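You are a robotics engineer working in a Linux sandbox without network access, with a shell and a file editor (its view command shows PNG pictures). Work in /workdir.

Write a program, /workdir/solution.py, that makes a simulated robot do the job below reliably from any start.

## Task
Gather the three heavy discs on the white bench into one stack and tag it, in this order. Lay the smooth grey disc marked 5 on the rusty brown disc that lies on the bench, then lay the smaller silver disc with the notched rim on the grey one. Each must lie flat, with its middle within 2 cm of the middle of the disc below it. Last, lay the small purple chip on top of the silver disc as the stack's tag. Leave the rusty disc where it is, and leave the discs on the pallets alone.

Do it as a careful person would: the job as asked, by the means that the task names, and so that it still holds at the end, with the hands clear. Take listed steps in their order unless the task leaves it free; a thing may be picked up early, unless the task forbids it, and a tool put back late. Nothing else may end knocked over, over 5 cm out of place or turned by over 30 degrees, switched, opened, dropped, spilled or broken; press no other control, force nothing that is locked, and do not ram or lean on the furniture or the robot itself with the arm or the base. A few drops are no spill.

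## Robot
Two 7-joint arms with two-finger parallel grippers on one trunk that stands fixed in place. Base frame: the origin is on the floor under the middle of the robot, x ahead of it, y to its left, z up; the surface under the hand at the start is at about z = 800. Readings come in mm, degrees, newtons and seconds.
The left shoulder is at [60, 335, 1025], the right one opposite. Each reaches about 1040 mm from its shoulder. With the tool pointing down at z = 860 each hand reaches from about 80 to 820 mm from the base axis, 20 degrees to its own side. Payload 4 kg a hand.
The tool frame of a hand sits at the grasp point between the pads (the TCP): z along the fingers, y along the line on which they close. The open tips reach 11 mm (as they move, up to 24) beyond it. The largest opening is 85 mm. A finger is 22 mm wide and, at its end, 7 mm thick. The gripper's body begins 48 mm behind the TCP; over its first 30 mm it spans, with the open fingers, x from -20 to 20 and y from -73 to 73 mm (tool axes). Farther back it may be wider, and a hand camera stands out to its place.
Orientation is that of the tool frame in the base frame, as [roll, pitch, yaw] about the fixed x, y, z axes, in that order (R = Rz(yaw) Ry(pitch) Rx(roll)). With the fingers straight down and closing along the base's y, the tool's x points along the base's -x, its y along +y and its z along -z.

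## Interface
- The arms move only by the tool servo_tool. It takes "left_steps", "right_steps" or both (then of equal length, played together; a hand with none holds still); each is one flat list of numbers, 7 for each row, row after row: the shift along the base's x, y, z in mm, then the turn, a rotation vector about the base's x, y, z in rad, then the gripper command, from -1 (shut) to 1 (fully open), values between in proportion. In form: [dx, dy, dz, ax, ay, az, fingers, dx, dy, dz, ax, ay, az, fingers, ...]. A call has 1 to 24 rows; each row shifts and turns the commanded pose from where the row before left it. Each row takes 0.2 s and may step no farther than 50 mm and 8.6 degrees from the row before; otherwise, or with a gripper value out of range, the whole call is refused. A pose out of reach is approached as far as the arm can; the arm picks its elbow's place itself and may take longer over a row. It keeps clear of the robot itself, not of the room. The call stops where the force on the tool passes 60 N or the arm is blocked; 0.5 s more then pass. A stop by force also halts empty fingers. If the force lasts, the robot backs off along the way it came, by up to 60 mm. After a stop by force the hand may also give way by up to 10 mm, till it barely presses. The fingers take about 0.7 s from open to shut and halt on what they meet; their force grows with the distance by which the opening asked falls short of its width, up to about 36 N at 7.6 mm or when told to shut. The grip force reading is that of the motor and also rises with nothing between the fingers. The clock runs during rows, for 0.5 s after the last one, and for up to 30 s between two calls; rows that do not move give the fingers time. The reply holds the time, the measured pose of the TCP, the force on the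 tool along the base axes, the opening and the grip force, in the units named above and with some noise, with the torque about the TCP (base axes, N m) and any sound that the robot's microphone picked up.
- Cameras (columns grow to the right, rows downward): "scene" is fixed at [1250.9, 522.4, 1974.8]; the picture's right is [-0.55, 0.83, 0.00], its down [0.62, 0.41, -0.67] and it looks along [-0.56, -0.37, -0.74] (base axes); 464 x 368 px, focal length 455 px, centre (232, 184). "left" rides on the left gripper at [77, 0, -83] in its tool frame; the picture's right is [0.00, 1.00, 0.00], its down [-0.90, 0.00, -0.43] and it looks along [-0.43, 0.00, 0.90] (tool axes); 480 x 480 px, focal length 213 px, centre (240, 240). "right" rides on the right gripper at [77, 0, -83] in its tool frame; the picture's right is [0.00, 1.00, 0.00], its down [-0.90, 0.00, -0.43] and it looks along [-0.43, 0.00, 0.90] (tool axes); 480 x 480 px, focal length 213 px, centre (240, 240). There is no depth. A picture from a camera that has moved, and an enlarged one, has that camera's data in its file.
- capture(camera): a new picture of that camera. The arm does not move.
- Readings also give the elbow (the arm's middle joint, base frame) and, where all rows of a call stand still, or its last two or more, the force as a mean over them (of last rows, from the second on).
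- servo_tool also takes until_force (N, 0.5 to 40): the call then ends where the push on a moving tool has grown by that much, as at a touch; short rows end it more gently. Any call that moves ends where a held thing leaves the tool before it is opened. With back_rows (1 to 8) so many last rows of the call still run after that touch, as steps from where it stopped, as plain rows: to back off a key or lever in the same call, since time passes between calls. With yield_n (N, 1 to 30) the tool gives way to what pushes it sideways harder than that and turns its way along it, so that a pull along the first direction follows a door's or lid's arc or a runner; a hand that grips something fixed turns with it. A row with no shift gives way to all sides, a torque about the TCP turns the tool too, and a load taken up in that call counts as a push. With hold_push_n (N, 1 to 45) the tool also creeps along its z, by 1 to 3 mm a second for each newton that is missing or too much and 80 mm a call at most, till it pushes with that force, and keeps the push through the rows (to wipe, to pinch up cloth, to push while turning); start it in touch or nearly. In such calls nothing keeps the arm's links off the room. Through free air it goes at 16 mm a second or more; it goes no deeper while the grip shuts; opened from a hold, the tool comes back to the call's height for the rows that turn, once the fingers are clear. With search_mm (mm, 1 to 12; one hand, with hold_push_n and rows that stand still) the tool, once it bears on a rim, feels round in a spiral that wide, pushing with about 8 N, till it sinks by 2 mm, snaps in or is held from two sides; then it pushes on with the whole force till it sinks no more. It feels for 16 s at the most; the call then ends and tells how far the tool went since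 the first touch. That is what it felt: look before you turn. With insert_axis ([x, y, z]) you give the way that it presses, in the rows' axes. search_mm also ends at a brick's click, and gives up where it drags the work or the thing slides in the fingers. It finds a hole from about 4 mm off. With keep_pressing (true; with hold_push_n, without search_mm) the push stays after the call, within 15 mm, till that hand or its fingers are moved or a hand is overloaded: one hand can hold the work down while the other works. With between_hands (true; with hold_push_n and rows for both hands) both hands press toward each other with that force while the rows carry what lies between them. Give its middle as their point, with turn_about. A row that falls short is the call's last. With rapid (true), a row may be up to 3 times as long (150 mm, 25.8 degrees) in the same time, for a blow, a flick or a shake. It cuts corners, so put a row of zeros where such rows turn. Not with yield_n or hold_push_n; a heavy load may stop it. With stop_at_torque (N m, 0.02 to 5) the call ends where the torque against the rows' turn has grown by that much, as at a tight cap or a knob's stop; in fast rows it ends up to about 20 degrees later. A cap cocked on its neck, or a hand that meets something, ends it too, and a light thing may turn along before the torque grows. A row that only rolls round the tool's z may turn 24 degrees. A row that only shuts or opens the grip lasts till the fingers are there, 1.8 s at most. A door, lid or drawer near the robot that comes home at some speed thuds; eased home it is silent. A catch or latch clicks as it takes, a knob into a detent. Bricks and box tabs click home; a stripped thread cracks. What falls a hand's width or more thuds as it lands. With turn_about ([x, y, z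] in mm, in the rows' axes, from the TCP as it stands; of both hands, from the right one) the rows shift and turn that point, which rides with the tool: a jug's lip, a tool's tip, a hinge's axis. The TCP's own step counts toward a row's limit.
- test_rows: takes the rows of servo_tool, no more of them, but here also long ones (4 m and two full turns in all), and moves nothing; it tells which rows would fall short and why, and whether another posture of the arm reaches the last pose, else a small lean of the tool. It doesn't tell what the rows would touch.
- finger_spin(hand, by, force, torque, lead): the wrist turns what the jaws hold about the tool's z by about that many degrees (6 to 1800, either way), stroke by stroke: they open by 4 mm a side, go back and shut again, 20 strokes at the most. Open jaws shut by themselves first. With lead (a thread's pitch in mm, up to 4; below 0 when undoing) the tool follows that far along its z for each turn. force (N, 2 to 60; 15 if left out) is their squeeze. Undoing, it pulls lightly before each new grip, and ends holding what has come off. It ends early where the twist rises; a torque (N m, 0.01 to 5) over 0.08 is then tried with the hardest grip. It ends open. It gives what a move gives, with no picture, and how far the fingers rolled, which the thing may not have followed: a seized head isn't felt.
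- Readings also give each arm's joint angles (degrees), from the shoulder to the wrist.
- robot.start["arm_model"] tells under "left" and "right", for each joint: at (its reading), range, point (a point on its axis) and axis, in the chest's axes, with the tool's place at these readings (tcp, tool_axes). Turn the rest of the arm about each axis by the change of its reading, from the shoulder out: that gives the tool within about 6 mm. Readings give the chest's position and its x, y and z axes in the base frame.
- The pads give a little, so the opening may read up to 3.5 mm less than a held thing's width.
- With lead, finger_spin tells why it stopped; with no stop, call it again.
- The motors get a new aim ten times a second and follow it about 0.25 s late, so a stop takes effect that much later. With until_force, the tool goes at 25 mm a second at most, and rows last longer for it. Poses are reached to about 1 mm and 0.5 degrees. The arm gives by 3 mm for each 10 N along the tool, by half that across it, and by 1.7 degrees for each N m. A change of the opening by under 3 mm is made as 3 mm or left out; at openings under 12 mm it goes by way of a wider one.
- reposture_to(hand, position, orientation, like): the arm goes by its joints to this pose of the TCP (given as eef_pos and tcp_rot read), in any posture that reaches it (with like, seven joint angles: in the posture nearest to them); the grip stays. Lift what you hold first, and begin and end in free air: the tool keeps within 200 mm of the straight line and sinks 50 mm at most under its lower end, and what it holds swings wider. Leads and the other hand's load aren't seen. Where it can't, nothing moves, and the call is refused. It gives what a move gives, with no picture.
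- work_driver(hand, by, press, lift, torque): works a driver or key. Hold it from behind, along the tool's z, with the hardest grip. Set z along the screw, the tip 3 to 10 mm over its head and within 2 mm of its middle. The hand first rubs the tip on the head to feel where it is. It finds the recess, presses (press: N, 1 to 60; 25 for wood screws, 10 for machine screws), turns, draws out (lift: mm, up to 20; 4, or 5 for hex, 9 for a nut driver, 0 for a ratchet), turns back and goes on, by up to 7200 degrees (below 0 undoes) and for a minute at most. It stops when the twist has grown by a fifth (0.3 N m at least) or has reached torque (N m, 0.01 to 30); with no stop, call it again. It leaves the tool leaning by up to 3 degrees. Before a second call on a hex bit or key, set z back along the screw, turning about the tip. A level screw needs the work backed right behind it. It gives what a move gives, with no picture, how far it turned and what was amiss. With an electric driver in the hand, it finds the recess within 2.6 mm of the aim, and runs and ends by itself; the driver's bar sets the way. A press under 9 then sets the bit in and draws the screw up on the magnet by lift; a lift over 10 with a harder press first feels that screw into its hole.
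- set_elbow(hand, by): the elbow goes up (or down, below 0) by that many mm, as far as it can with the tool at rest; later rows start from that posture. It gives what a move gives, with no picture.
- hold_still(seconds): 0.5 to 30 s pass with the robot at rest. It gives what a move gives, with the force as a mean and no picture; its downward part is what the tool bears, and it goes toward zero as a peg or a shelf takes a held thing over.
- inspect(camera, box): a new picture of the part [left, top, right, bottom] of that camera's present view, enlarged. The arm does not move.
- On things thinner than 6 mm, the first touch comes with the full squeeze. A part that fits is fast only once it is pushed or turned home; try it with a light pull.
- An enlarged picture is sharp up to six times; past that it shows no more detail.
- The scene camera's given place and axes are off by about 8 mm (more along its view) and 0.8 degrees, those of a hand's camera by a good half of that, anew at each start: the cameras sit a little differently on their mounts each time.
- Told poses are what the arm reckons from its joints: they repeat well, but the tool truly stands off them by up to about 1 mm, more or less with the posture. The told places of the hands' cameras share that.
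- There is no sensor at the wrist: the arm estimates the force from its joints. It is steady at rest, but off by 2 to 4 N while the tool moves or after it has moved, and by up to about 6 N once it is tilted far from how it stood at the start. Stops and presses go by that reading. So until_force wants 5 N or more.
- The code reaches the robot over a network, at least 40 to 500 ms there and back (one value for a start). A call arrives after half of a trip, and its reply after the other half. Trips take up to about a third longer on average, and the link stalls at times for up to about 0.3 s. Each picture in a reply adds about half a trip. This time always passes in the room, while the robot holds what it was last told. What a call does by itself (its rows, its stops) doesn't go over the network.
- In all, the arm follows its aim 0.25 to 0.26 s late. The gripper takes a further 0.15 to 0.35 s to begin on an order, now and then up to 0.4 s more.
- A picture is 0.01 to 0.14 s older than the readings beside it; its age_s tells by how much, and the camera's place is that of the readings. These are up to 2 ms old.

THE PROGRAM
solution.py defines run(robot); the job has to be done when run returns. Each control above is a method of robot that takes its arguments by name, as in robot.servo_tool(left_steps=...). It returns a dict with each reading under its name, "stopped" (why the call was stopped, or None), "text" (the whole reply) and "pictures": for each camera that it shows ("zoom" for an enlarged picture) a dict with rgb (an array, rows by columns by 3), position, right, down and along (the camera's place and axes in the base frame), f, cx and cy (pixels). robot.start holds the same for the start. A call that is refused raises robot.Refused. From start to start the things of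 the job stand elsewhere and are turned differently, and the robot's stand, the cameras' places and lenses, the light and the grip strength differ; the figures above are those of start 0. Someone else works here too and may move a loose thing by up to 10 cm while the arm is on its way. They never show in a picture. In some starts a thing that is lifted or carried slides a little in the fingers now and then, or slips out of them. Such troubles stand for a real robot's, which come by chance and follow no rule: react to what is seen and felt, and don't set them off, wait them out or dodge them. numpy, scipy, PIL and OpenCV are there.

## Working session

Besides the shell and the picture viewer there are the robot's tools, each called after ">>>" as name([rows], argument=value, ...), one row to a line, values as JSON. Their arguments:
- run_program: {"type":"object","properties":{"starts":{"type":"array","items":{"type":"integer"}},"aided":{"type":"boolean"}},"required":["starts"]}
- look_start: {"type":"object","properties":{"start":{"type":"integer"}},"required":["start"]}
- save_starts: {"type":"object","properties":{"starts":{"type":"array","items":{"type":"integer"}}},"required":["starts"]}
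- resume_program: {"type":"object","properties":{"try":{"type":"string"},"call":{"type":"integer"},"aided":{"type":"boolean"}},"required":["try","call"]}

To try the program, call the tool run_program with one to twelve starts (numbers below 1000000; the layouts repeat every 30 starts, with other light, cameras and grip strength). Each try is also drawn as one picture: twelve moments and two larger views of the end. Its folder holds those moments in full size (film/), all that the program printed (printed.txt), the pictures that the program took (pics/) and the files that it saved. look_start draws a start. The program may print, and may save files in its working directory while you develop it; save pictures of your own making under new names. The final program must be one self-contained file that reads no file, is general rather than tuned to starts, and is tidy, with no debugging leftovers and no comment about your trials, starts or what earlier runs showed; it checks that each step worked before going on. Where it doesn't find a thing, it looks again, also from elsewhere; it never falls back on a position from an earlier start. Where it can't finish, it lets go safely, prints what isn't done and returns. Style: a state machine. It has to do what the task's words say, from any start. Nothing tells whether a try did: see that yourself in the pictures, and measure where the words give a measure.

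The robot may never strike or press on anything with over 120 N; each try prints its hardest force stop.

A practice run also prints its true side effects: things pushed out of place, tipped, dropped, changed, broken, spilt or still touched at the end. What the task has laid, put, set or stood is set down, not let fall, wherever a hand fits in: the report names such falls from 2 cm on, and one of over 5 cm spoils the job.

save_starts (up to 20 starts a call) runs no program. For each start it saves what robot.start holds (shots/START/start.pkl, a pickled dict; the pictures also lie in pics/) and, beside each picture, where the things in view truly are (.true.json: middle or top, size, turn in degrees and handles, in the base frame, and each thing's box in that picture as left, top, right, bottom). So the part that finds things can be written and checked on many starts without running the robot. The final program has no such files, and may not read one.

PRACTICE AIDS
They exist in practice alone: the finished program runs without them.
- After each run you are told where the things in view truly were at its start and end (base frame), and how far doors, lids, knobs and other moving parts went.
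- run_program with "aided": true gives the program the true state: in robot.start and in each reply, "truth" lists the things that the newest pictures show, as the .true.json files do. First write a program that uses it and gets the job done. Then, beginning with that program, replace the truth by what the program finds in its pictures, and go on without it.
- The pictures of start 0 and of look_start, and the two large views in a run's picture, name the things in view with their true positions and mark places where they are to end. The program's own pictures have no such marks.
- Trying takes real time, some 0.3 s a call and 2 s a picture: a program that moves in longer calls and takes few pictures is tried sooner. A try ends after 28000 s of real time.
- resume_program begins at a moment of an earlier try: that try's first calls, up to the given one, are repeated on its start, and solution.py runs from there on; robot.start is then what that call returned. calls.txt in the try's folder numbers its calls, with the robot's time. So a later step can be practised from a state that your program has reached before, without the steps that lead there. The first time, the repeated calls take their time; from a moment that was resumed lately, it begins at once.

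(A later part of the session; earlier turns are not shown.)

```bash
cd /workdir; cut -c1-220 $(ls -d runs/* | tail -1)/printed.txt | grep -v -e '^open' -e '^ t' -e '^lower' -e '^\.\.\.'; cat > top.py <<'EOF'
import pickle,json,sys,numpy as np,cv2
from PIL import Image
def top(p,z=800,res=3):
    X,Y=np.meshgrid(np.arange(1200,250,-res),np.arange(800,-900,-res),indexing='ij')
    P=np.stack([X,Y,np.full(X.shape,z)],-1)-p['position']
    d=P@p['along']; u=P@p['right']/d*p['f']+p['cx']-.5; v=P@p['down']/d*p['f']+p['cy']-.5
    return cv2.remap(p['rgb'],u.astype('f4'),v.astype('f4'),cv2.INTER_LINEAR)
ims=[]
for s in map(int,sys.argv[1:]):
    d=pickle.load(open(f'shots/{s}/start.pkl','rb')); im=top(d['pictures']['scene']).copy()
    for x in range(300,1200,100): cv2.line(im,(0,(1200-x)//3),(15,(1200-x)//3),(255,255,0)); cv2.putText(im,str(x),(16,(1200-x)//3+4),0,.35,(255,255,0))
    cv2.putText(im,str(s),(520,20),0,.6,(0,255,0)); ims.append(im)
Image.fromarray(np.vstack([np.hstack(ims[i:i+2]) for i in range(0,len(ims),2)])).save('pics/m.png')
EOF
python3 top.py 1 16 20 28 6 15
```

```text
above t 5.4 [683.2, 100.8, 859.8] [179.9, -0.1, -110.3] F [1.9, 0.1, 1.2] T [-0.05, 0.26, 0.08] gap 85.1 0.1 [16.3, 59.3, -11.5, 44.8, 10.1, 76.7, 85.8] 
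down t 6.8 [682.5, 101.5, 817.2] [-179.9, 0.0, -111.0] F [1.8, -0.7, 0.5] T [0.05, 0.25, -0.06] gap 85.1 0.1 [16.0, 61.2, -11.5, 48.7, 10.6, 70.8, 85.9] 
shut t 9.0 [685.6, 100.9, 818.6] [-179.1, 0.1, -110.5] F [2.3, -0.5, 2.0] T [-0.31, -1.05, -0.07] gap 68.8 35.6 [16.0, 60.9, -11.3, 49.1, 10.6, 69.9, 85.4] 
lift t 10.8 [682.7, 101.7, 819.1] [-179.4, 0.0, -110.5] F [7.9, -3.6, -4.6] T [0.69, 0.89, 0.19] gap 68.8 35.4 [15.9, 60.6, -11.4, 49.6, 10.6, 69.9, 85.3] 
lift t 12.6 [679.2, 102.9, 820.4] [-179.9, -0.2, -110.4] F [-1.1, 2.4, -10.4] T [-0.31, -0.62, 0.2] gap 69.1 36.0 [15.8, 60.4, -11.6, 49.9, 10.5, 70.4, 85.3] 
lift t 14.4 [678.0, 103.3, 822.0] [179.7, -0.3, -110.3] F [4.2, 0.6, -17.2] T [-0.39, -0.7, 0.16] gap 69.1 35.6 [15.8, 60.5, -11.7, 49.4, 10.4, 71.2, 85.3] 
elbow t 25.2 [682.3, 101.9, 866.6] [-179.8, 0.1, -110.7] F [-1.1, -1.3, 1.5] T [0.23, -0.29, -0.02] gap 85.1 0.0 [15.6, 58.6, -13.4, 45.3, 11.9, 76.8, 85.3] 
[406.9, 239.0, 1245.0]
down t 26.6 [683.7, 100.1, 817.1] [-180.0, 0.1, -110.7] F [0.6, -1.3, 0.7] T [0.22, 0.1, -0.12] gap 85.1 0.2 [15.6, 61.7, -13.2, 47.9, 12.3, 71.4, 84.7] 
shut t 28.5 [680.3, 101.5, 817.4] [180.0, 0.2, -110.4] F [-4.6, 1.4, 4.0] T [0.17, 0.12, -0.01] gap 68.8 35.2 [15.5, 61.2, -13.1, 49.2, 12.3, 70.7, 84.3] 
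lift t 30.3 [681.1, 101.7, 817.7] [-179.8, 0.0, -110.5] F [-4.8, 2.3, -11.5] T [-0.38, -1.07, 0.19] gap 68.8 35.5 [15.4, 61.0, -13.2, 49.4, 12.3, 70.5, 84.5] 
lift t 32.1 [680.2, 101.9, 818.9] [-179.8, -0.2, -110.4] F [0.8, 1.6, -15.8] T [-0.31, -0.72, 0.23] gap 68.8 35.3 [15.2, 60.8, -13.4, 49.7, 12.2, 70.4, 84.4] 
lift t 33.9 [679.4, 102.1, 819.5] [179.8, -0.2, -110.3] F [7.7, 0.1, -14.0] T [0.32, 0.31, 0.37] gap 68.8 34.7 [15.2, 60.9, -13.5, 49.2, 12.2, 71.1, 84.4] 
elbow t 44.2 [682.9, 100.1, 866.4] [179.9, 0.1, -110.6] F [2.1, 0.5, -0.4] T [-0.07, 0.27, -0.05] gap 85.1 0.1 [3.3, 71.1, -69.6, 43.0, 62.5, 90.8, 67.5] 
[455.7, 316.1, 1167.1]
down t 45.6 [682.7, 100.6, 816.5] [179.8, 0.2, -110.7] F [0.3, -0.3, 2.4] T [0.05, -0.07, 0.15] gap 85.1 0.1 [2.1, 74.7, -69.2, 46.8, 64.7, 86.3, 65.4] 
shut t 47.6 [681.0, 101.1, 817.6] [-179.7, 0.0, -110.3] F [-6.5, 1.3, 2.0] T [-0.34, -1.12, 0.61] gap 68.8 35.5 [1.4, 74.3, -69.3, 48.4, 64.7, 85.4, 64.4] 
lift t 49.4 [681.6, 102.0, 817.6] [-179.7, -0.2, -110.6] F [-2.8, 3.4, -14.3] T [-0.27, -0.7, 0.43] gap 68.5 35.1 [1.3, 74.2, -69.2, 48.3, 64.4, 85.4, 64.8] 
lift t 51.2 [681.1, 101.2, 818.5] [180.0, -0.3, -110.4] F [4.0, 0.6, -17.0] T [-0.17, -0.42, 0.14] gap 68.8 35.1 [1.5, 74.2, -69.2, 47.8, 64.2, 85.8, 64.9] 
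lift t 53.0 [678.9, 100.7, 819.5] [179.6, -0.7, -110.1] F [4.8, 1.1, -16.5] T [-0.37, -0.96, 0.47] gap 68.8 35.1 [1.5, 74.2, -69.3, 47.6, 63.7, 86.1, 64.8] 
elbow t 62.8 [683.0, 100.4, 866.7] [180.0, -0.1, -110.9] F [1.1, 1.0, 0.7] T [-0.02, 0.12, -0.22] gap 85.1 0.0 [14.7, 59.4, -16.8, 44.1, 14.7, 78.0, 84.4] 
[410.9, 244.1, 1240.0]
down t 64.1 [683.3, 101.2, 816.1] [179.8, 0.0, -110.4] F [0.8, 0.4, 1.9] T [0.0, -0.09, 0.05] gap 85.1 0.0 [14.4, 62.2, -16.4, 47.8, 15.2, 71.9, 83.3] 
shut t 66.1 [681.7, 101.0, 816.8] [-179.7, -0.2, -111.0] F [-2.9, 0.8, 1.8] T [-0.37, -0.88, -0.08] gap 68.5 35.4 [14.1, 61.5, -16.7, 49.2, 15.3, 70.6, 83.7] 
lift t 67.9 [681.4, 101.7, 817.7] [-179.7, -0.4, -110.8] F [-3.4, 2.0, -9.7] T [-0.5, -0.76, -0.1] gap 68.5 35.0 [13.9, 61.4, -16.8, 49.4, 15.2, 70.7, 83.6] 
lift t 69.8 [680.2, 102.2, 819.2] [-179.9, -0.3, -110.6] F [-2.2, 0.8, -12.7] T [-0.24, -0.98, 0.04] gap 68.5 35.5 [14.0, 61.2, -16.7, 49.5, 15.1, 70.9, 83.3] 
lift t 71.6 [679.3, 101.1, 819.9] [179.9, -0.3, -110.2] F [3.3, -1.8, -15.9] T [-0.22, -1.31, 0.13] gap 68.5 34.2 [14.1, 61.3, -16.7, 49.1, 15.1, 71.4, 82.9] 
```

View /workdir/pics/m.png

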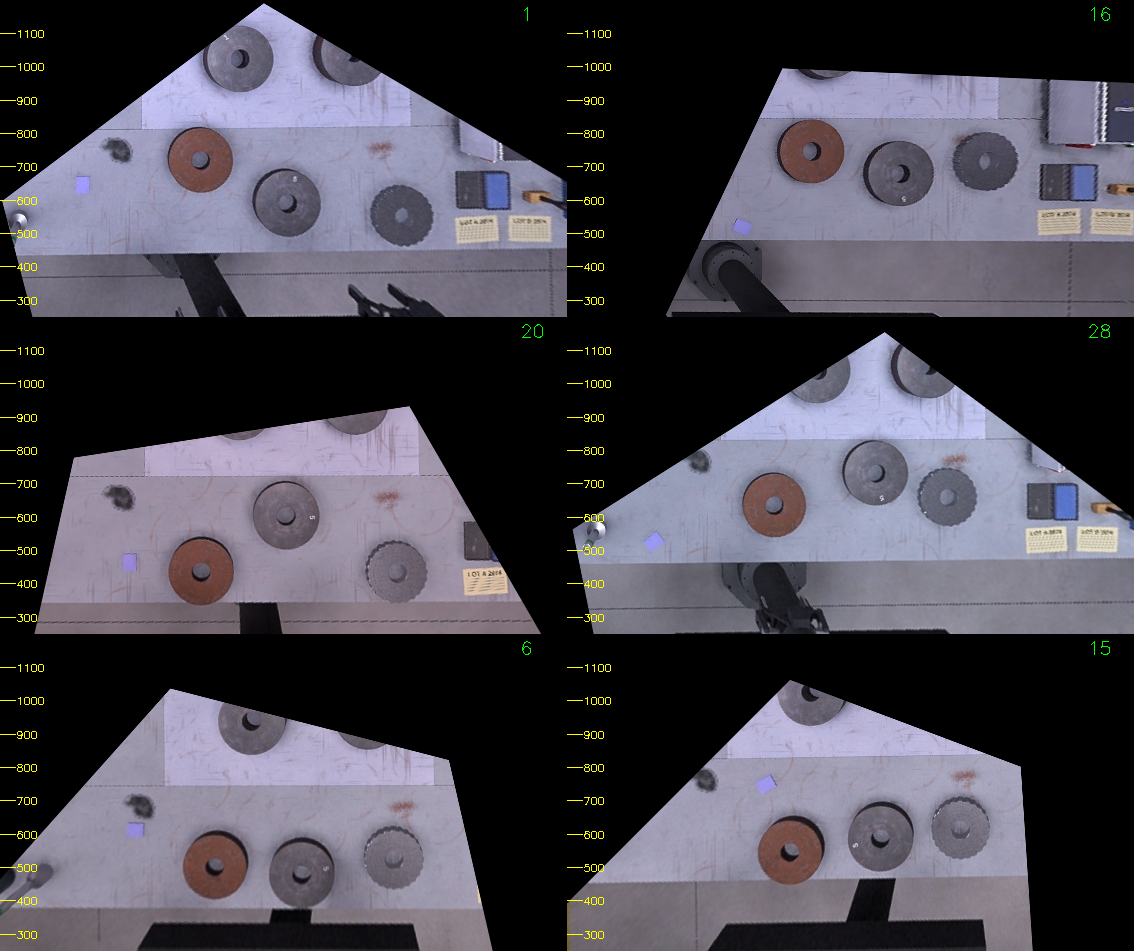

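```bash
cd /workdir; cat > kin.py <<'EOF'
import numpy as np,pickle
from scipy.spatial.transform import Rotation as Rot
AM=pickle.load(open('shots/16/start.pkl','rb'))['arm_model']
def fk(h,q):
    m=AM[h]; R=np.eye(3); t=np.zeros(3); P=[];A=[]
    for i in range(7):
        p=R@np.array(m['point'][i])+t; a=R@np.array(m['axis'][i]); a/=np.linalg.norm(a)
        P.append(p);A.append(a)
        Q=Rot.from_rotvec(a*np.radians(q[i]-m['at'][i])).as_matrix()
        R=Q@R; t=Q@(t-p)+p
    up=np.array([0,0,1024.9])
    return np.array(P)+up,np.array(A),R@np.array(m['tcp'])+t+up,R@np.array(m['tool_axes']).T
def tau(h,q,F=(0,0,0),T=(0,0,0)):
    P,A,tcp,R=fk(h,q)
    ms=[(1,1.1636,P[1]+(P[3]-P[1])*.237),(2,1.1636,P[1]+(P[3]-P[1])*.78),(3,.93,P[3]+(P[5]-P[3])*.24),(4,.678,P[3]+(P[5]-P[3])*.866),(5,.678,P[5]+R[:,2]*45),(6,.5,P[5]+R[:,2]*136),(6,1.0,P[5]+R[:,2]*215)]
    out=[]
    for j in range(7):
        M=sum((np.cross(c-P[j],[0,0,-9.81*m]) for k,m,c in ms if k>=j),np.zeros(3))/1e3+np.cross(tcp-P[j],F)/1e3+np.array(T)
        out.append(M@A[j])
    return np.round(out,1)
if __name__=='__main__':
    for h,q,F,T in [('left',[15.8, 60.5, -11.7, 49.4, 10.4, 71.2, 85.3],(4.2,0.6,-17.2),(-.39,-.7,.16)),
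      ('left',[15.2, 60.9, -13.5, 49.2, 12.2, 71.1, 84.4],[7.7, 0.1, -14.0],[0.32, 0.31, 0.37]),
      ('left',[15.2, 60.8, -13.4, 49.7, 12.2, 70.4, 84.4],[0.8, 1.6, -15.8],[-0.31, -0.72, 0.23]),
      ('left',[1.5, 74.2, -69.3, 47.6, 63.7, 86.1, 64.8],(4.8,1.1,-16.5),(-.37,-.96,.47)),
      ('left',[14.1, 61.3, -16.7, 49.1, 15.1, 71.4, 82.9],[3.3, -1.8, -15.9],[-0.22, -1.31, 0.13]),
      ('right',[-14.4, 43.9, -50.6, 107.2, 44.4, 52.1, 121.6],[-2.1, -1.7, -28.4],[-0.56, -0.09, -0.04]),
      ('right',[-40.8, 51.2, -53.0, 90.0, 43.3, 61.6, 157.0],[-0.8, -0.8, -22.0],[0.88, -0.18, -0.2]),
      ('right',[-10.7, 56.4, -52.6, 54.1, 41.4, 85.3, 150.4],[0,0,0],[0,0,0])]:
        print(fk(h,q)[2].round(),tau(h,q),tau(h,q,F,T))
EOF
python3 kin.py; cat runs/004_start0/calls.txt | head -3
```

```text
[678. 102. 822.] [ 0.  26.4  1.7  8.5  0.  -0.   0. ] [-1.5 36.1  3.5 11.1  0.6 -1.9 -0.2]
[679. 102. 820.] [ 0.  26.4  1.9  8.5  0.  -0.   0. ] [-2.2 34.5  4.4  9.8  1.1 -1.7 -0.4]
[680. 102. 819.] [ 0.  26.4  1.9  8.5  0.   0.  -0. ] [-1.4 35.9  3.7 12.1  0.5 -0.8 -0.2]
[679. 101. 820.] [ 0.  26.2  6.3  4.   0.   0.  -0. ] [-2.3 34.6 10.4  3.7  1.8 -1.7 -0.5]
[679. 102. 820.] [ 0.  26.4  2.2  8.4  0.  -0.   0. ] [ 0.2 34.8  3.2 10.2  0.4 -2.4 -0.1]
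[ 461. -205.  826.] [ 0.  16.1  4.9  5.1 -0.  -0.1  0. ] [-0.5 26.3 10.4 11.3 -0.   0.9 -0. ]
[ 554. -423.  840.] [ 0.  19.2  6.   5.8  0.1  0.  -0. ] [-0.7 29.2 10.5 10.  -0.4 -0.1 -0.2]
[ 669. -243.  930.] [ 0.  23.9  5.2  6.9  0.  -0.   0. ] [ 0.  23.9  5.2  6.9  0.  -0.   0. ]
1 2.1 s servo_tool
2 3.3 s servo_tool
3 5.5 s servo_tool
```

```bash
cd /workdir; cat > lib1.py <<'EOF'
import numpy as np, pickle
from scipy.spatial.transform import Rotation as Rot
DOWN=np.diag([-1.,1.,-1.]); Z=np.array([0,0,1.])
def rz(d): return Rot.from_euler('z',d,degrees=True).as_matrix()
def hd(d): return np.array([np.cos(np.radians(d)),np.sin(np.radians(d)),0])
def tilt(psi,th): return Rot.from_rotvec(np.cross(hd(psi),Z)*np.radians(th)).as_matrix()@rz(psi)
class H:
    def __init__(s,robot):
        s.r=robot; s.last=robot.start; s.g={'left':1.,'right':1.}; s.AM=robot.start['arm_model']
        s.c={h:(s.pos(h),s.rot(h)) for h in s.g}
    def fk(s,h,q):
        m=s.AM[h]; R=np.eye(3); t=np.zeros(3); P=[];A=[]
        for i in range(7):
            p=R@np.array(m['point'][i])+t; a=R@np.array(m['axis'][i]); a/=np.linalg.norm(a)
            P.append(p);A.append(a)
            Q=Rot.from_rotvec(a*np.radians(q[i]-m['at'][i])).as_matrix()
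            R=Q@R; t=Q@(t-p)+p
        up=np.array([0,0,1024.9])
        return np.array(P)+up,np.array(A),R@np.array(m['tcp'])+t+up,R@np.array(m['tool_axes']).T
    def tau(s,h):
        q=s.last[h+'_joint angles'];F=s.last[h+'_ft_force'];T=s.last[h+'_torque']
        P,A,tcp,R=s.fk(h,q)
        ms=[(1,1.1636,P[1]+(P[3]-P[1])*.237),(2,1.1636,P[1]+(P[3]-P[1])*.78),(3,.93,P[3]+(P[5]-P[3])*.24),(4,.678,P[3]+(P[5]-P[3])*.866),(5,.678,P[5]+R[:,2]*45),(6,.5,P[5]+R[:,2]*136),(6,1.0,P[5]+R[:,2]*215)]
        return [round(float((sum((np.cross(c-P[j],[0,0,-9.81*m]) for k,m,c in ms if k>=j),np.zeros(3))/1e3+np.cross(tcp-P[j],F)/1e3+np.array(T))@A[j]),1) for j in (1,4,5)]
    def pos(s,h): return np.array(s.last[h+'_eef_pos'])
    def rot(s,h): return Rot.from_euler('xyz',s.last[h+'_tcp_rot'],degrees=True).as_matrix()
    def show(s,h,tag=''):
        l=s.last; f=lambda v,n=0:' '.join('%.*f'%(n,x) for x in v)
        print(tag,'t%.0f'%l['t'],'p',f(l[h+'_eef_pos']),'| e',f(s.pos(h)-s.c[h][0]),'er',f(np.degrees(Rot.from_matrix(s.rot(h)@s.c[h][1].T).as_rotvec()),1),'| F',f(l[h+'_ft_force']),'T',f(l[h+'_torque'],1),'| g',l[h+'_finger_gap'],l[h+'_finger_force'],'q',f(l[h+'_joint angles']),'tau',s.tau(h),(l['stopped'] or '')[:150])
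    def path(s,h,poses,g=None,step=40,astep=7,still=0,tag='',**kw):
        if g is not None: s.g[h]=g
        p0,R0=s.c[h]; rows=[]
        for p,R in poses:
            p=p0 if p is None else np.array(p,float); R=R0 if R is None else R
            d=p-p0; w=Rot.from_matrix(R@R0.T).as_rotvec()
            n=max(1,int(np.ceil(max(np.linalg.norm(d)/step,np.degrees(np.linalg.norm(w))/astep))))
            rows+=[list(d/n)+list(w/n)+[s.g[h]]]*n; p0,R0=p,R
        rows+=[[0]*6+[s.g[h]]]*still
        s.c[h]=(p0,R0)
        while rows:
            s.last=s.r.servo_tool(**{h+'_steps':[float(x) for r in rows[:24] for x in r]},**kw); rows=rows[24:]
            if s.last['stopped']:
                s.show(h,tag); s.c[h]=(s.pos(h),s.rot(h)); return s.last
        s.show(h,tag); return s.last
    def go(s,h,p=None,R=None,**kw): return s.path(h,[(p,R)],**kw)
    def rel(s,h,d,**kw): return s.path(h,[(s.c[h][0]+np.array(d),None)],**kw)
    def truth(s,name,src=None):
        return min((t for t in (src or s.last)['truth'] if t['name']==name),key=lambda t:t['centre'][0])
    def peek(s,*names):
        r=s.r.capture(camera='scene')
        print('    ',[(t['name'][:5],t['centre'],t['tilt'],t['foot_top_z']) for t in r['truth'] if t['name'] in names and t['centre'][0]<880]); return r
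EOF
cat lib1.py > solution.py; cat >> solution.py <<'EOF'
def run(robot):
    h=H(robot); a='right'
    h.go('left',[430,400,1080])
    c=np.array(h.truth('steel disc',robot.start)['centre']); c[2]=800
    def pose(C,psi,th,up=0,dth=0): return (C+tilt(psi,th)@[158.7,0,16.5]+up*Z, tilt(psi,th+dth)@rz(-90)@DOWN)
    C=c-96.5*hd(90)
    p,R=pose(C,90,0)
    h.go(a,p+50*Z,R,g=1,tag='above'); h.go(a,p,R,step=15,tag='down'); h.go(a,g=-1,still=3,tag='shut')
    for i in range(3):
        C=C+[15,-10,0]; h.path(a,[pose(C,90,0)],step=5,tag='drag')
    h.peek('steel disc')
    for th in (0,5,10,15,20):
        h.path(a,[pose(C,90,th,10)],step=5,astep=2,tag='raise%d'%th)
    h.peek('steel disc')
    for psi in (60,30,0):
        h.path(a,[pose(C,p_,20,10) for p_ in (psi+20,psi+10,psi)],step=8,astep=3,tag='swing%d'%psi)
        h.peek('steel disc')
    for i in range(4):
        C=C+[20,0,0]; h.path(a,[pose(C,0,20,10)],step=5,tag='out')
    h.peek('steel disc')
    for th in (15,10,5,0):
        h.path(a,[pose(C,0,th,10)],step=4,astep=2,tag='lower%d'%th)
        h.peek('steel disc')
    h.path(a,[pose(C,0,0)],step=4); h.go(a,g=1,still=3); h.rel(a,[0,0,80])
    print('.'*1500)
EOF
```

```text
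(no output)
```

>>> run_program(starts=[14], aided=true)

```text
start 14: the program ran to its end; ended at 49 s after 36 calls; force stops 0; side effects: none; picture: runs/007_start14/film.png
truly, at the start (base frame, mm): steel disc middle [462.0, -142.0, 809.0], turned -100.0 degrees; rusty disc middle [552.0, 115.0, 809.0], turned 33.0 degrees; turned disc middle [555.0, -480.0, 808.0], turned -81.0 degrees; plastic chip middle [591.0, 318.0, 801.0], turned -156.0 degrees
truly, at the end (base frame, mm): steel disc middle [621.0, -270.0, 809.0], turned 172.0 degrees; rusty disc middle [552.0, 115.0, 809.0], turned 33.0 degrees; turned disc middle [555.0, -480.0, 808.0], turned -81.0 degrees; plastic chip middle [591.0, 318.0, 801.0], turned -156.0 degrees; steel disc middle [964.0, -339.0, 828.0], turned -70.0 degrees; rusty disc middle [964.0, -340.0, 809.0], turned -22.0 degrees; steel disc middle [950.0, -8.0, 828.0], turned -57.0 degrees; rusty disc middle [950.0, -8.0, 809.0], turned -157.0 degrees
truly, parts that move: demagnetiser switch turns from 8 (shut) to -8 (open) degrees: 8 at the start, 8 to 8 on the way, 8 at the end
p 739 -268 852 | e -1 0 -2 er 0.0 0.1 -0.1 | F 0 -1 1 T 0.1 0.1 0.1 | g 0.0 20.6 q -5 56 -25 58 25 61 71 tau [24.9, -0.0, 0.4] 
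     [('steel', [626.0, -270.0, 809.0], 0, [800.0, 818.0])]
lower5 t42 p 741 -268 838 | e -2 0 -3 er -0.1 0.3 -0.0 | F 0 -1 1 T 0.1 0.0 0.1 | g 0.0 19.9 q -3 61 -25 48 24 70 74 tau [25.9, 0.0, 0.2] 
     [('steel', [626.0, -270.0, 809.0], 0, [800.0, 818.0])]
lower0 t44 p 744 -268 825 | e -2 0 -2 er -0.1 0.1 -0.0 | F -1 0 0 T -0.1 -0.1 -0.0 | g 0.0 20.2 q -1 67 -25 37 23 79 76 tau [27.4, -0.0, 0.2] 
     [('steel', [626.0, -270.0, 809.0], 0, [800.0, 818.0])]
 t45 p 744 -268 823 | e -2 0 7 er -0.0 -0.0 -0.1 | F -5 -1 11 T 0.1 0.0 0.1 | g 0.0 20.3 q -2 67 -25 38 23 78 76 tau [21.1, -0.0, 1.6] 
 t48 p 745 -268 825 | e -1 0 9 er -0.1 -0.2 -0.2 | F 1 -1 2 T 0.2 -0.0 -0.0 | g 85.5 0.0 q -1 67 -24 37 23 79 76 tau [25.5, 0.3, -0.4] 
 t49 p 744 -269 896 | e -2 -0 -1 er 0.2 0.1 -0.3 | F 0 1 -1 T -0.1 0.0 -0.1 | g 84.7 0.1 q -0 64 -25 30 22 89 78 tau [28.1, -0.0, -0.1] 
............................................................................................................................................................................................................................................................................................................................................................................................................................................................................................................................................................................................................................................................................................................................................................................................................................................................................................................................................................................................................................................................................................................................................................................................................................................................................................................................................................................................................................................................................................................................................................
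```

```bash
cd /workdir; cut -c1-250 $(ls -d runs/* | tail -1)/printed.txt | grep -v -e '^\.\.\.'
```

```text
 t3 p 430 400 1080 | e 0 -0 -0 er 0.0 0.0 -0.1 | F -2 -1 -1 T 0.2 -0.3 0.1 | g 85.3 0.0 q -56 17 -60 89 15 82 175 tau [9.9, -0.2, 0.2] 
above t5 p 462 -79 867 | e -0 1 0 er -0.0 0.1 -0.0 | F -1 -0 -0 T 0.1 -0.1 -0.0 | g 85.3 0.0 q 1 45 -52 95 40 61 114 tau [17.8, -0.1, 0.1] 
down t7 p 461 -80 816 | e -1 0 -0 er -0.0 0.1 -0.0 | F -1 0 0 T -0.1 -0.1 0.0 | g 85.3 0.0 q 3 49 -49 98 44 54 111 tau [18.2, -0.2, -0.0] 
shut t9 p 461 -82 817 | e -1 -2 1 er -0.5 0.2 -0.2 | F -2 -3 -1 T 0.3 -0.0 0.2 | g 70.8 25.5 q 3 49 -49 98 44 55 111 tau [19.0, -0.2, 0.8] 
drag t10 p 470 -84 817 | e -7 5 0 er -0.3 0.8 -1.1 | F -12 4 0 T 0.3 0.1 -0.8 | g 70.5 25.7 q 2 50 -48 96 43 56 112 tau [21.1, -3.8, 0.1] 
drag t12 p 485 -94 816 | e -7 6 -0 er -0.3 0.6 -1.2 | F -12 9 0 T -0.5 -0.1 -0.7 | g 70.8 26.1 q 1 50 -48 94 43 57 114 tau [21.2, -3.9, -0.7] 
drag t13 p 500 -104 816 | e -7 6 -0 er -0.3 0.6 -1.2 | F -13 6 0 T -0.2 -0.2 -0.9 | g 70.5 25.8 q -0 51 -48 92 43 58 117 tau [21.7, -3.9, 0.3] 
     [('steel', [501.0, -164.0, 809.0], 0, [800.0, 818.0])]
raise0 t14 p 503 -108 816 | e -4 2 -10 er -0.7 0.5 -0.6 | F -4 4 -16 T -0.6 -0.2 -0.4 | g 70.5 24.9 q -1 51 -48 92 44 58 118 tau [27.2, -1.3, -0.1] 
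raise5 t16 p 504 -112 834 | e -3 -0 -7 er 0.1 1.0 -0.4 | F -3 1 -26 T 0.4 -0.2 -0.6 | g 70.5 25.2 q -7 50 -52 94 41 55 122 tau [29.7, -0.5, 0.6] 
raise10 t17 p 504 -116 850 | e -3 -1 -4 er 0.8 0.6 -0.4 | F -3 1 -28 T 0.6 0.0 -0.6 | g 70.5 24.9 q -14 49 -56 96 39 52 126 tau [28.9, -0.1, 1.5] 
raise15 t18 p 505 -121 864 | e -2 -2 -4 er 1.1 0.8 -0.7 | F -4 -1 -30 T 0.7 -0.0 -0.6 | g 70.5 24.8 q -20 50 -60 98 36 50 130 tau [28.3, 0.5, 2.9] 
raise20 t20 p 506 -127 877 | e -1 -2 -2 er 1.0 0.6 -0.2 | F -3 -2 -30 T 0.7 -0.0 -0.5 | g 70.5 25.3 q -25 51 -64 99 34 49 134 tau [26.5, 1.6, 3.3] 
     [('steel', [506.0, -179.0, 845.0], 23, [795.0, 896.0])]
swing60 t23 p 578 -142 878 | e -1 2 -2 er 0.3 0.4 -0.3 | F -1 2 -25 T 0.3 -0.2 -0.3 | g 70.8 25.9 q -19 46 -52 95 32 41 109 tau [28.9, 0.1, 3.0] 
     [('steel', [552.0, -187.0, 845.0], 22, [795.0, 895.0])]
swing30 t26 p 630 -195 877 | e -1 2 -3 er 0.2 0.8 -0.2 | F -1 3 -23 T 0.1 0.0 -0.3 | g 70.5 25.3 q -13 42 -38 92 31 37 85 tau [31.6, -1.0, 3.2] 
     [('steel', [586.0, -221.0, 842.0], 20, [795.0, 888.0])]
swing0 t30 p 649 -267 875 | e -2 2 -5 er 0.1 1.0 -0.4 | F 1 2 -21 T 0.3 0.5 -0.2 | g 70.5 25.4 q -7 38 -22 92 29 36 59 tau [32.6, -1.6, 2.4] 
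     [('steel', [598.0, -267.0, 839.0], 19, [796.0, 883.0])]
out t31 p 666 -269 870 | e -5 -0 -10 er -0.1 1.5 0.1 | F -4 0 -24 T -0.0 0.0 0.1 | g 70.8 25.9 q -7 41 -23 88 29 38 61 tau [36.0, -1.3, 4.0] 
out t32 p 687 -267 899 | e -3 1 19 er -0.3 -2.2 0.2 | F -0 -1 -2 T 0.2 -0.1 0.3 | g 39.1 1.8 q -6 39 -23 86 30 38 61 tau [22.1, -0.3, 1.2] stopped in row 3 (right hand): the held thing left the tool; the commanded pose is now the measured one
out t35 p 709 -268 877 | e -2 0 -2 er 0.0 -0.0 -0.2 | F -0 -1 -0 T 0.1 -0.1 0.2 | g 0.0 20.1 q -6 44 -23 80 29 41 63 tau [22.4, -0.1, 1.0] 
out t36 p 729 -269 878 | e -2 -0 -2 er 0.0 0.1 -0.2 | F -0 -0 0 T 0.0 -0.2 0.1 | g 0.0 20.0 q -6 47 -23 75 29 44 64 tau [23.0, -0.2, 0.9] 
     [('steel', [626.0, -270.0, 809.0], 0, [800.0, 818.0])]
lower15 t38 p 735 -268 866 | e -1 0 -2 er 0.1 0.3 -0.2 | F -0 -1 1 T 0.2 -0.1 0.1 | g 0.0 19.9 q -6 51 -24 66 27 52 68 tau [23.7, -0.1, 0.7] 
     [('steel', [626.0, -270.0, 809.0], 0, [800.0, 818.0])]
lower10 t40 p 739 -268 852 | e -1 0 -2 er 0.0 0.1 -0.1 | F 0 -1 1 T 0.1 0.1 0.1 | g 0.0 20.6 q -5 56 -25 58 25 61 71 tau [24.9, -0.0, 0.4] 
     [('steel', [626.0, -270.0, 809.0], 0, [800.0, 818.0])]
lower5 t42 p 741 -268 838 | e -2 0 -3 er -0.1 0.3 -0.0 | F 0 -1 1 T 0.1 0.0 0.1 | g 0.0 19.9 q -3 61 -25 48 24 70 74 tau [25.9, 0.0, 0.2] 
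     [('steel', [626.0, -270.0, 809.0], 0, [800.0, 818.0])]
lower0 t44 p 744 -268 825 | e -2 0 -2 er -0.1 0.1 -0.0 | F -1 0 0 T -0.1 -0.1 -0.0 | g 0.0 20.2 q -1 67 -25 37 23 79 76 tau [27.4, -0.0, 0.2] 
     [('steel', [626.0, -270.0, 809.0], 0, [800.0, 818.0])]
 t45 p 744 -268 823 | e -2 0 7 er -0.0 -0.0 -0.1 | F -5 -1 11 T 0.1 0.0 0.1 | g 0.0 20.3 q -2 67 -25 38 23 78 76 tau [21.1, -0.0, 1.6] 
 t48 p 745 -268 825 | e -1 0 9 er -0.1 -0.2 -0.2 | F 1 -1 2 T 0.2 -0.0 -0.0 | g 85.5 0.0 q -1 67 -24 37 23 79 76 tau [25.5, 0.3, -0.4] 
 t49 p 744 -269 896 | e -2 -0 -1 er 0.2 0.1 -0.3 | F 0 1 -1 T -0.1 0.0 -0.1 | g 84.7 0.1 q -0 64 -25 30 22 89 78 tau [28.1, -0.0, -0.1] 
```

```bash
cd /workdir; cat lib1.py > solution.py; cat >> solution.py <<'EOF'
def run(robot):
    h=H(robot); a='right'
    h.go('left',[430,400,1080])
    c=np.array(h.truth('steel disc',robot.start)['centre']); c[2]=800
    def pose(C,psi,th,up=0,dth=0): return (C+tilt(psi,th)@[158.7,0,16.5]+up*Z, tilt(psi,th+dth)@rz(-90)@DOWN)
    def slip():
        t=h.truth('steel disc',robot.capture(camera='scene'))
        v=h.rot(a).T@(np.array(t['centre'])-h.pos(a)); f,tp=t['foot_top_z']
        print('     in hand',v.round(1),'disc tilt %.1f'%np.degrees(np.arcsin((tp-f-17.8)/193)),'tool tilt %.1f'%np.degrees(np.arccos(-h.rot(a)[2,2])),f,tp)
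    C=c-96.5*hd(90)
    p,R=pose(C,90,0)
    h.go(a,p+50*Z,R,g=1,tag='above'); h.go(a,p,R,step=15,tag='down'); h.go(a,g=-1,still=3,tag='shut'); slip()
    C=np.array([C[0]+10,-270,800]); h.path(a,[pose(C,90,0)],step=8,tag='drag'); slip()
    for th in (0,4,8,13):
        h.path(a,[pose(C,90,th,5,2)],step=5,astep=2,tag='raise%d'%th)
    slip()
    h.last=robot.hold_still(seconds=15); h.show(a,'hold'); slip()
    for psi in (45,0):
        h.path(a,[pose(C,p_,13,5,2) for p_ in (psi+30,psi+15,psi)],step=8,astep=3,tag='swing%d'%psi); slip()
    for i in range(3):
        C=C+[15,0,0]; h.path(a,[pose(C,0,13,5,2)],step=5,tag='out'); slip()
    for th in (6,0):
        h.path(a,[pose(C,0,th,5,2)],step=4,astep=2,tag='lower%d'%th); slip()
    h.path(a,[pose(C,0,0)],step=4); h.go(a,g=1,still=3); h.rel(a,[0,0,80])
    print('.'*1500)
EOF
cat > last.sh <<'EOF'
#!/bin/bash
for d in $(ls -d runs/* | tail -${1:-1}); do echo "== $d"; cut -c1-${2:-200} $d/printed.txt | grep -v -e '^\.\.\.'; done
EOF
chmod +x last.sh; sed -i "s/print('.'\*1500)/print('.'*1)/" solution.py
```

```text
(no output)
```

>>> run_program(starts=[14,44,27], aided=true)

```text
start 14: the program ran to its end; ended at 53 s after 31 calls; force stops 0; side effects: none; picture: runs/008_start14/film.png
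truly, at the start (base frame, mm): steel disc middle [462.0, -142.0, 809.0], turned -100.0 degrees; rusty disc middle [552.0, 115.0, 809.0], turned 33.0 degrees; turned disc middle [555.0, -480.0, 808.0], turned -81.0 degrees; plastic chip middle [591.0, 318.0, 801.0], turned -156.0 degrees
truly, at the end (base frame, mm): steel disc middle [558.0, -233.0, 809.0], turned -168.0 degrees; rusty disc middle [552.0, 115.0, 809.0], turned 33.0 degrees; turned disc middle [555.0, -480.0, 808.0], turned -81.0 degrees; plastic chip middle [591.0, 318.0, 801.0], turned -156.0 degrees; steel disc middle [964.0, -339.0, 828.0], turned -70.0 degrees; rusty disc middle [964.0, -340.0, 809.0], turned -22.0 degrees; steel disc middle [950.0, -8.0, 828.0], turned -57.0 degrees; rusty disc middle [950.0, -8.0, 809.0], turned -157.0 degrees
truly, parts that move: demagnetiser switch turns from 8 (shut) to -8 (open) degrees: 8 at the start, 8 to 8 on the way, 8 at the end
47 -56 103 40 49 121 tau [24.8, 0.0, 0.9] 
raise13 t15 p 469 -119 853 | e -3 -0 -4 er -0.6 0.4 0.2 | F -1 4 -20 T -0.3 -0.1 -0.3 | g 70.8 26.1 q -19 47 -60 104 38 46 125 tau [22.5, 0.4, 1.2] 
     in hand [ -1.1 -60.    9.6] disc tilt 14.2 tool tilt 14.4 797.0 862.0
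hold t31 p 469 -119 853 | e -3 -0 -4 er -0.6 0.5 0.2 | F -1 4 -20 T -0.3 -0.1 -0.3 | g 70.8 25.8 q -19 47 -60 104 38 46 125 tau [22.5, 0.4, 1.3] 
     in hand [ -0.9 -60.8   9.4] disc tilt 14.2 tool tilt 14.4 797.0 862.0
swing45 t35 p 576 -163 853 | e -2 0 -4 er -0.6 1.3 -0.4 | F -4 0 -23 T -0.2 0.3 -0.4 | g 70.8 25.7 q -12 44 -42 95 34 41 92 tau [30.2, -0.7, 3.7] 
     in hand [ -1.7 -60.1  12.2] disc tilt 12.0 tool tilt 13.7 798.0 856.0
swing0 t38 p 617 -225 858 | e -6 45 2 er 0.2 0.0 17.1 | F -0 0 0 T 0.1 -0.0 0.0 | g 20.3 0.2 q -10 41 -32 94 31 38 72 tau [19.5, -0.2, 0.8] stopped in row 11 (right hand): the held thing left the tool; the commanded pose is now the measured one
     in hand [  7.4 -65.1  33.8] disc tilt 0.1 tool tilt 15.0 800.0 818.0
out t41 p 638 -270 857 | e 0 -0 -0 er 0.1 0.2 0.2 | F 1 0 0 T -0.1 0.2 -0.0 | g 0.0 19.2 q -8 41 -25 91 29 39 61 tau [20.1, -0.3, 0.6] 
     in hand [ 36.5 -84.9  27. ] disc tilt 0.1 tool tilt 14.8 800.0 818.0
out t43 p 653 -270 857 | e -0 -0 0 er 0.1 0.2 0.2 | F 0 -1 0 T 0.1 0.0 0.0 | g 0.0 18.9 q -8 43 -25 87 29 41 62 tau [20.7, -0.1, 0.7] 
     in hand [ 36.3 -98.9  23.4] disc tilt 0.1 tool tilt 14.8 800.0 818.0
out t44 p 668 -270 857 | e 0 -0 -0 er 0.1 0.2 0.2 | F 0 -1 -1 T -0.0 -0.1 -0.0 | g 0.0 19.0 q -8 44 -25 84 29 43 63 tau [21.8, -0.1, 0.7] 
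     in hand [  36.7 -113.8   19.3] disc tilt 0.1 tool tilt 14.8 800.0 818.0
lower6 t46 p 673 -270 838 | e 0 0 -0 er 0.0 0.0 -0.0 | F -0 0 1 T 0.1 -0.1 0.1 | g 0.0 18.8 q -7 50 -26 75 26 53 66 tau [22.3, -0.1, 0.3] 
     in hand [  36.  -113.2   12.9] disc tilt 0.1 tool tilt 8.0 800.0 818.0
lower0 t48 p 676 -271 824 | e 0 -1 2 er 0.1 -0.2 -0.0 | F -1 -2 3 T 0.2 0.1 0.2 | g 0.0 18.8 q -6 55 -26 66 24 62 69 tau [22.6, 0.2, 0.5] 
     in hand [  36.6 -113.2   10.2] disc tilt 0.1 tool tilt 2.2 800.0 818.0
 t49 p 676 -270 823 | e 1 -0 7 er 0.0 -0.3 -0.0 | F -2 -1 10 T 0.1 0.0 0.0 | g 0.0 18.9 q -6 56 -26 63 24 65 70 tau [19.1, -0.0, 0.7] 
 t52 p 677 -271 825 | e 2 -1 9 er 0.2 -0.2 0.3 | F 1 -2 2 T 0.2 -0.1 0.0 | g 85.3 0.0 q -6 56 -26 62 24 66 71 tau [22.9, 0.4, -0.3] 
 t53 p 675 -270 896 | e -0 -0 -0 er 0.1 -0.1 0.2 | F -1 -2 0 T 0.3 -0.0 -0.1 | g 85.3 0.0 q -6 52 -27 58 22 75 72 tau [24.2, 0.2, 0.3] 
.

start 44: the program ran to its end; ended at 51 s after 31 calls; force stops 0; side effects: none; picture: runs/008_start44/film.png
truly, at the start (base frame, mm): steel disc middle [462.0, -142.0, 809.0], turned -100.0 degrees; rusty disc middle [552.0, 115.0, 809.0], turned 33.0 degrees; turned disc middle [555.0, -480.0, 808.0], turned -81.0 degrees; plastic chip middle [591.0, 318.0, 801.0], turned -156.0 degrees
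truly, at the end (base frame, mm): steel disc middle [614.0, -272.0, 809.0], turned 173.0 degrees; rusty disc middle [552.0, 115.0, 809.0], turned 33.0 degrees; turned disc middle [555.0, -480.0, 808.0], turned -81.0 degrees; plastic chip middle [591.0, 318.0, 801.0], turned -156.0 degrees; steel disc middle [964.0, -339.0, 828.0], turned -70.0 degrees; rusty disc middle [964.0, -340.0, 809.0], turned -22.0 degrees; steel disc middle [950.0, -8.0, 828.0], turned -57.0 degrees; rusty disc middle [950.0, -8.0, 809.0], turned -157.0 degrees
r -2.4 0.0 -0.1 | F -1 7 -15 T -1.4 -0.0 -0.2 | g 70.7 42.5 q -12 49 -58 102 45 51 116 tau [22.1, -0.2, 0.4] 
raise13 t14 p 470 -118 850 | e -2 1 -7 er -2.1 -0.0 0.1 | F 0 5 -16 T -1.3 0.1 -0.1 | g 70.7 42.5 q -18 49 -62 104 43 49 120 tau [21.0, 0.4, 1.3] 
     in hand [ -0.2 -61.1   7.6] disc tilt 14.2 tool tilt 12.9 797.0 862.0
hold t30 p 470 -118 850 | e -2 1 -7 er -2.2 -0.0 0.1 | F -0 5 -15 T -1.3 0.1 -0.1 | g 70.7 42.5 q -18 49 -62 104 43 49 120 tau [20.9, 0.5, 1.5] 
     in hand [ -0.1 -61.    7.7] disc tilt 13.8 tool tilt 12.8 797.0 861.0
swing45 t34 p 577 -163 849 | e -1 1 -8 er -1.8 1.9 -0.3 | F 1 5 -13 T -1.3 1.1 -0.1 | g 70.7 43.0 q -13 46 -46 94 38 44 88 tau [25.8, -0.6, 2.0] 
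     in hand [ -1.1 -61.2   9.2] disc tilt 12.9 tool tilt 12.4 797.0 858.0
swing0 t38 p 622 -270 849 | e -1 0 -8 er -0.1 2.3 -0.4 | F 2 4 -15 T -0.4 1.2 -0.2 | g 71.0 42.6 q -11 42 -29 92 33 42 57 tau [28.7, -1.4, 1.3] 
     in hand [ -1.8 -60.4   9.7] disc tilt 11.4 tool tilt 12.7 798.0 854.0
out t39 p 633 -271 847 | e -5 -1 -10 er -0.2 2.3 -0.3 | F -5 1 -24 T -0.0 0.3 -0.1 | g 71.0 42.6 q -11 43 -29 90 33 43 57 tau [34.8, -1.7, 3.2] 
     in hand [ -1.1 -61.5   8.5] disc tilt 11.1 tool tilt 12.7 798.0 853.0
out t40 p 648 -272 849 | e -5 -2 -8 er -0.3 2.0 -0.1 | F -5 -0 -22 T -0.0 0.5 0.1 | g 71.0 42.8 q -10 44 -29 87 33 44 59 tau [34.9, -1.5, 3.6] 
     in hand [ -1.  -60.7  10.3] disc tilt 10.8 tool tilt 13.0 798.0 852.0
out t42 p 662 -272 848 | e -6 -2 -8 er -0.3 1.9 -0.2 | F -6 1 -21 T -0.2 0.6 -0.1 | g 71.0 42.9 q -10 46 -29 84 33 45 60 tau [35.3, -1.6, 3.8] 
     in hand [ -1.2 -60.9   9.8] disc tilt 10.5 tool tilt 13.1 798.0 851.0
lower6 t44 p 668 -271 828 | e -5 -1 -10 er -0.2 2.9 0.2 | F -4 -1 -17 T -0.1 0.8 0.1 | g 71.0 42.9 q -9 53 -30 72 30 57 65 tau [34.9, -0.7, 2.7] 
     in hand [ -1.8 -60.3  10.4] disc tilt 1.8 tool tilt 5.1 800.0 824.0
lower0 t45 p 673 -271 825 | e -2 -1 3 er 0.0 -0.7 0.2 | F -10 -1 -10 T 0.1 -1.0 -0.0 | g 70.7 42.9 q -8 55 -30 67 29 62 67 tau [30.9, -0.7, 2.5] 
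     in hand [ -1.1 -61.1  12.7] disc tilt 0.1 tool tilt 2.7 800.0 818.0
 t46 p 674 -271 824 | e -2 -1 8 er -0.1 -1.2 0.2 | F -13 -2 -2 T 0.1 -0.8 0.0 | g 70.7 43.1 q -8 56 -30 65 28 64 68 tau [27.3, -0.7, 3.3] 
 t49 p 674 -271 825 | e -2 -1 8 er -0.2 -1.0 0.2 | F 0 1 0 T -0.2 0.1 0.0 | g 85.1 0.0 q -8 56 -30 64 28 65 68 tau [24.0, -0.2, -0.0] 
 t51 p 676 -270 896 | e 0 -0 -1 er -0.1 -0.0 0.2 | F 1 1 1 T -0.1 0.2 0.1 | g 85.1 0.0 q -7 53 -32 57 26 76 70 tau [23.7, -0.1, -0.2] 
.

start 27: the program ran to its end; ended at 64 s after 31 calls; force stops 0; side effects: none; picture: runs/008_start27/film.png
truly, at the start (base frame, mm): steel disc middle [504.0, -137.0, 809.0], turned -38.0 degrees; rusty disc middle [615.0, 143.0, 809.0], turned 148.0 degrees; turned disc middle [535.0, -455.0, 808.0], turned 160.0 degrees; plastic chip middle [511.0, 489.0, 801.0], turned -117.0 degrees
truly, at the end (base frame, mm): steel disc middle [658.0, -270.0, 809.0], turned -127.0 degrees; rusty disc middle [615.0, 143.0, 809.0], turned 148.0 degrees; turned disc middle [535.0, -455.0, 808.0], turned 160.0 degrees; plastic chip middle [511.0, 489.0, 801.0], turned -117.0 degrees; steel disc middle [964.0, -289.0, 828.0], turned -70.0 degrees; rusty disc middle [964.0, -290.0, 809.0], turned -22.0 degrees; bore plug middle [480.0, 690.0, 857.0], turned -90.0 degrees; steel disc middle [950.0, 42.0, 828.0], turned -57.0 degrees; rusty disc middle [950.0, 42.0, 809.0], turned -157.0 degrees
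 tau [24.4, -0.1, 0.3] 
raise13 t17 p 511 -116 850 | e -3 3 -7 er -2.5 0.3 0.2 | F -2 7 -13 T -1.3 -0.1 -0.2 | g 70.3 35.5 q -10 45 -47 96 28 47 136 tau [23.2, 0.0, 0.7] 
     in hand [ -1.1 -60.2   7.8] disc tilt 17.6 tool tilt 12.5 791.0 867.0
hold t34 p 511 -116 850 | e -3 3 -7 er -2.5 0.3 0.2 | F -2 7 -13 T -1.3 -0.1 -0.2 | g 70.3 35.1 q -10 45 -47 96 28 47 136 tau [23.3, 0.1, 0.7] 
     in hand [ -0.8 -60.    7.8] disc tilt 17.6 tool tilt 12.5 791.0 867.0
swing45 t39 p 620 -163 849 | e -1 -0 -8 er -1.3 1.9 -0.7 | F -3 2 -15 T -1.1 0.7 -0.3 | g 70.8 35.8 q -5 45 -31 86 22 44 104 tau [30.1, -0.2, 3.3] 
     in hand [  0.1 -60.2   8. ] disc tilt 16.3 tool tilt 12.7 792.0 864.0
swing0 t44 p 663 -269 850 | e -2 1 -6 er 0.2 1.9 -0.3 | F -2 2 -18 T 0.2 0.6 0.1 | g 70.8 35.8 q -2 43 -14 84 16 42 71 tau [33.7, -1.1, 2.7] 
     in hand [ -0.1 -60.8   8.8] disc tilt 16.3 tool tilt 13.1 792.0 864.0
out t46 p 676 -270 848 | e -4 -0 -8 er 0.1 2.2 0.0 | F -5 2 -20 T -0.1 0.6 0.0 | g 70.8 36.0 q -2 45 -14 80 16 44 72 tau [36.2, -1.1, 3.8] 
     in hand [  0.1 -60.2   9.2] disc tilt 14.8 tool tilt 12.8 793.0 860.0
out t48 p 686 -270 834 | e -9 -0 -23 er 0.0 4.5 -0.0 | F -6 1 -17 T -0.0 0.9 0.1 | g 71.6 35.7 q -2 48 -14 76 16 48 73 tau [36.0, -0.9, 3.9] 
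     in hand [ -0.7 -60.3   8.9] disc tilt 4.5 tool tilt 10.5 798.0 831.0
out t51 p 698 -270 826 | e -12 -0 -31 er 0.0 4.7 -0.0 | F -3 1 -12 T -0.2 -0.6 -0.0 | g 72.0 35.1 q -1 51 -14 72 16 49 74 tau [31.6, -0.4, 1.5] stopped in row 3 (right hand): the arm was blocked; the commanded pose is now the measured one
     in hand [ -0.8 -60.4   5.8] disc tilt 0.4 tool tilt 10.3 800.0 819.0
lower6 t54 p 709 -271 828 | e -6 -1 -10 er -0.2 0.7 -0.0 | F -9 1 -12 T -0.3 -0.6 0.1 | g 71.2 35.2 q -1 54 -14 65 15 56 75 tau [34.0, -0.5, 2.9] 
     in hand [ -0.1 -60.1  11.5] disc tilt 0.4 tool tilt 7.3 800.0 819.0
lower0 t56 p 716 -270 830 | e -2 -0 8 er 0.0 -2.3 0.1 | F -13 -2 0 T -0.1 -1.1 0.1 | g 70.8 35.8 q -1 57 -15 57 14 63 77 tau [26.9, -0.0, 3.1] 
     in hand [ -0.6 -60.2  16.5] disc tilt 0.4 tool tilt 4.3 800.0 819.0
 t58 p 717 -270 831 | e -0 -0 15 er 0.0 -2.0 -0.0 | F -14 -1 5 T -0.2 -1.7 -0.1 | g 70.3 35.7 q -0 59 -15 52 14 68 78 tau [23.5, -0.1, 2.8] 
 t62 p 717 -270 833 | e -0 0 17 er -0.1 -1.2 0.1 | F -2 1 -0 T -0.2 -0.3 0.0 | g 84.8 0.0 q -0 59 -15 51 14 70 78 tau [26.3, -0.3, 0.2] 
 t63 p 717 -270 897 | e -0 0 0 er 0.1 -0.1 0.1 | F -0 1 -0 T -0.2 -0.1 0.1 | g 84.8 0.0 q 0 57 -15 43 13 81 79 tau [26.2, 0.0, -0.1] 
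.
```

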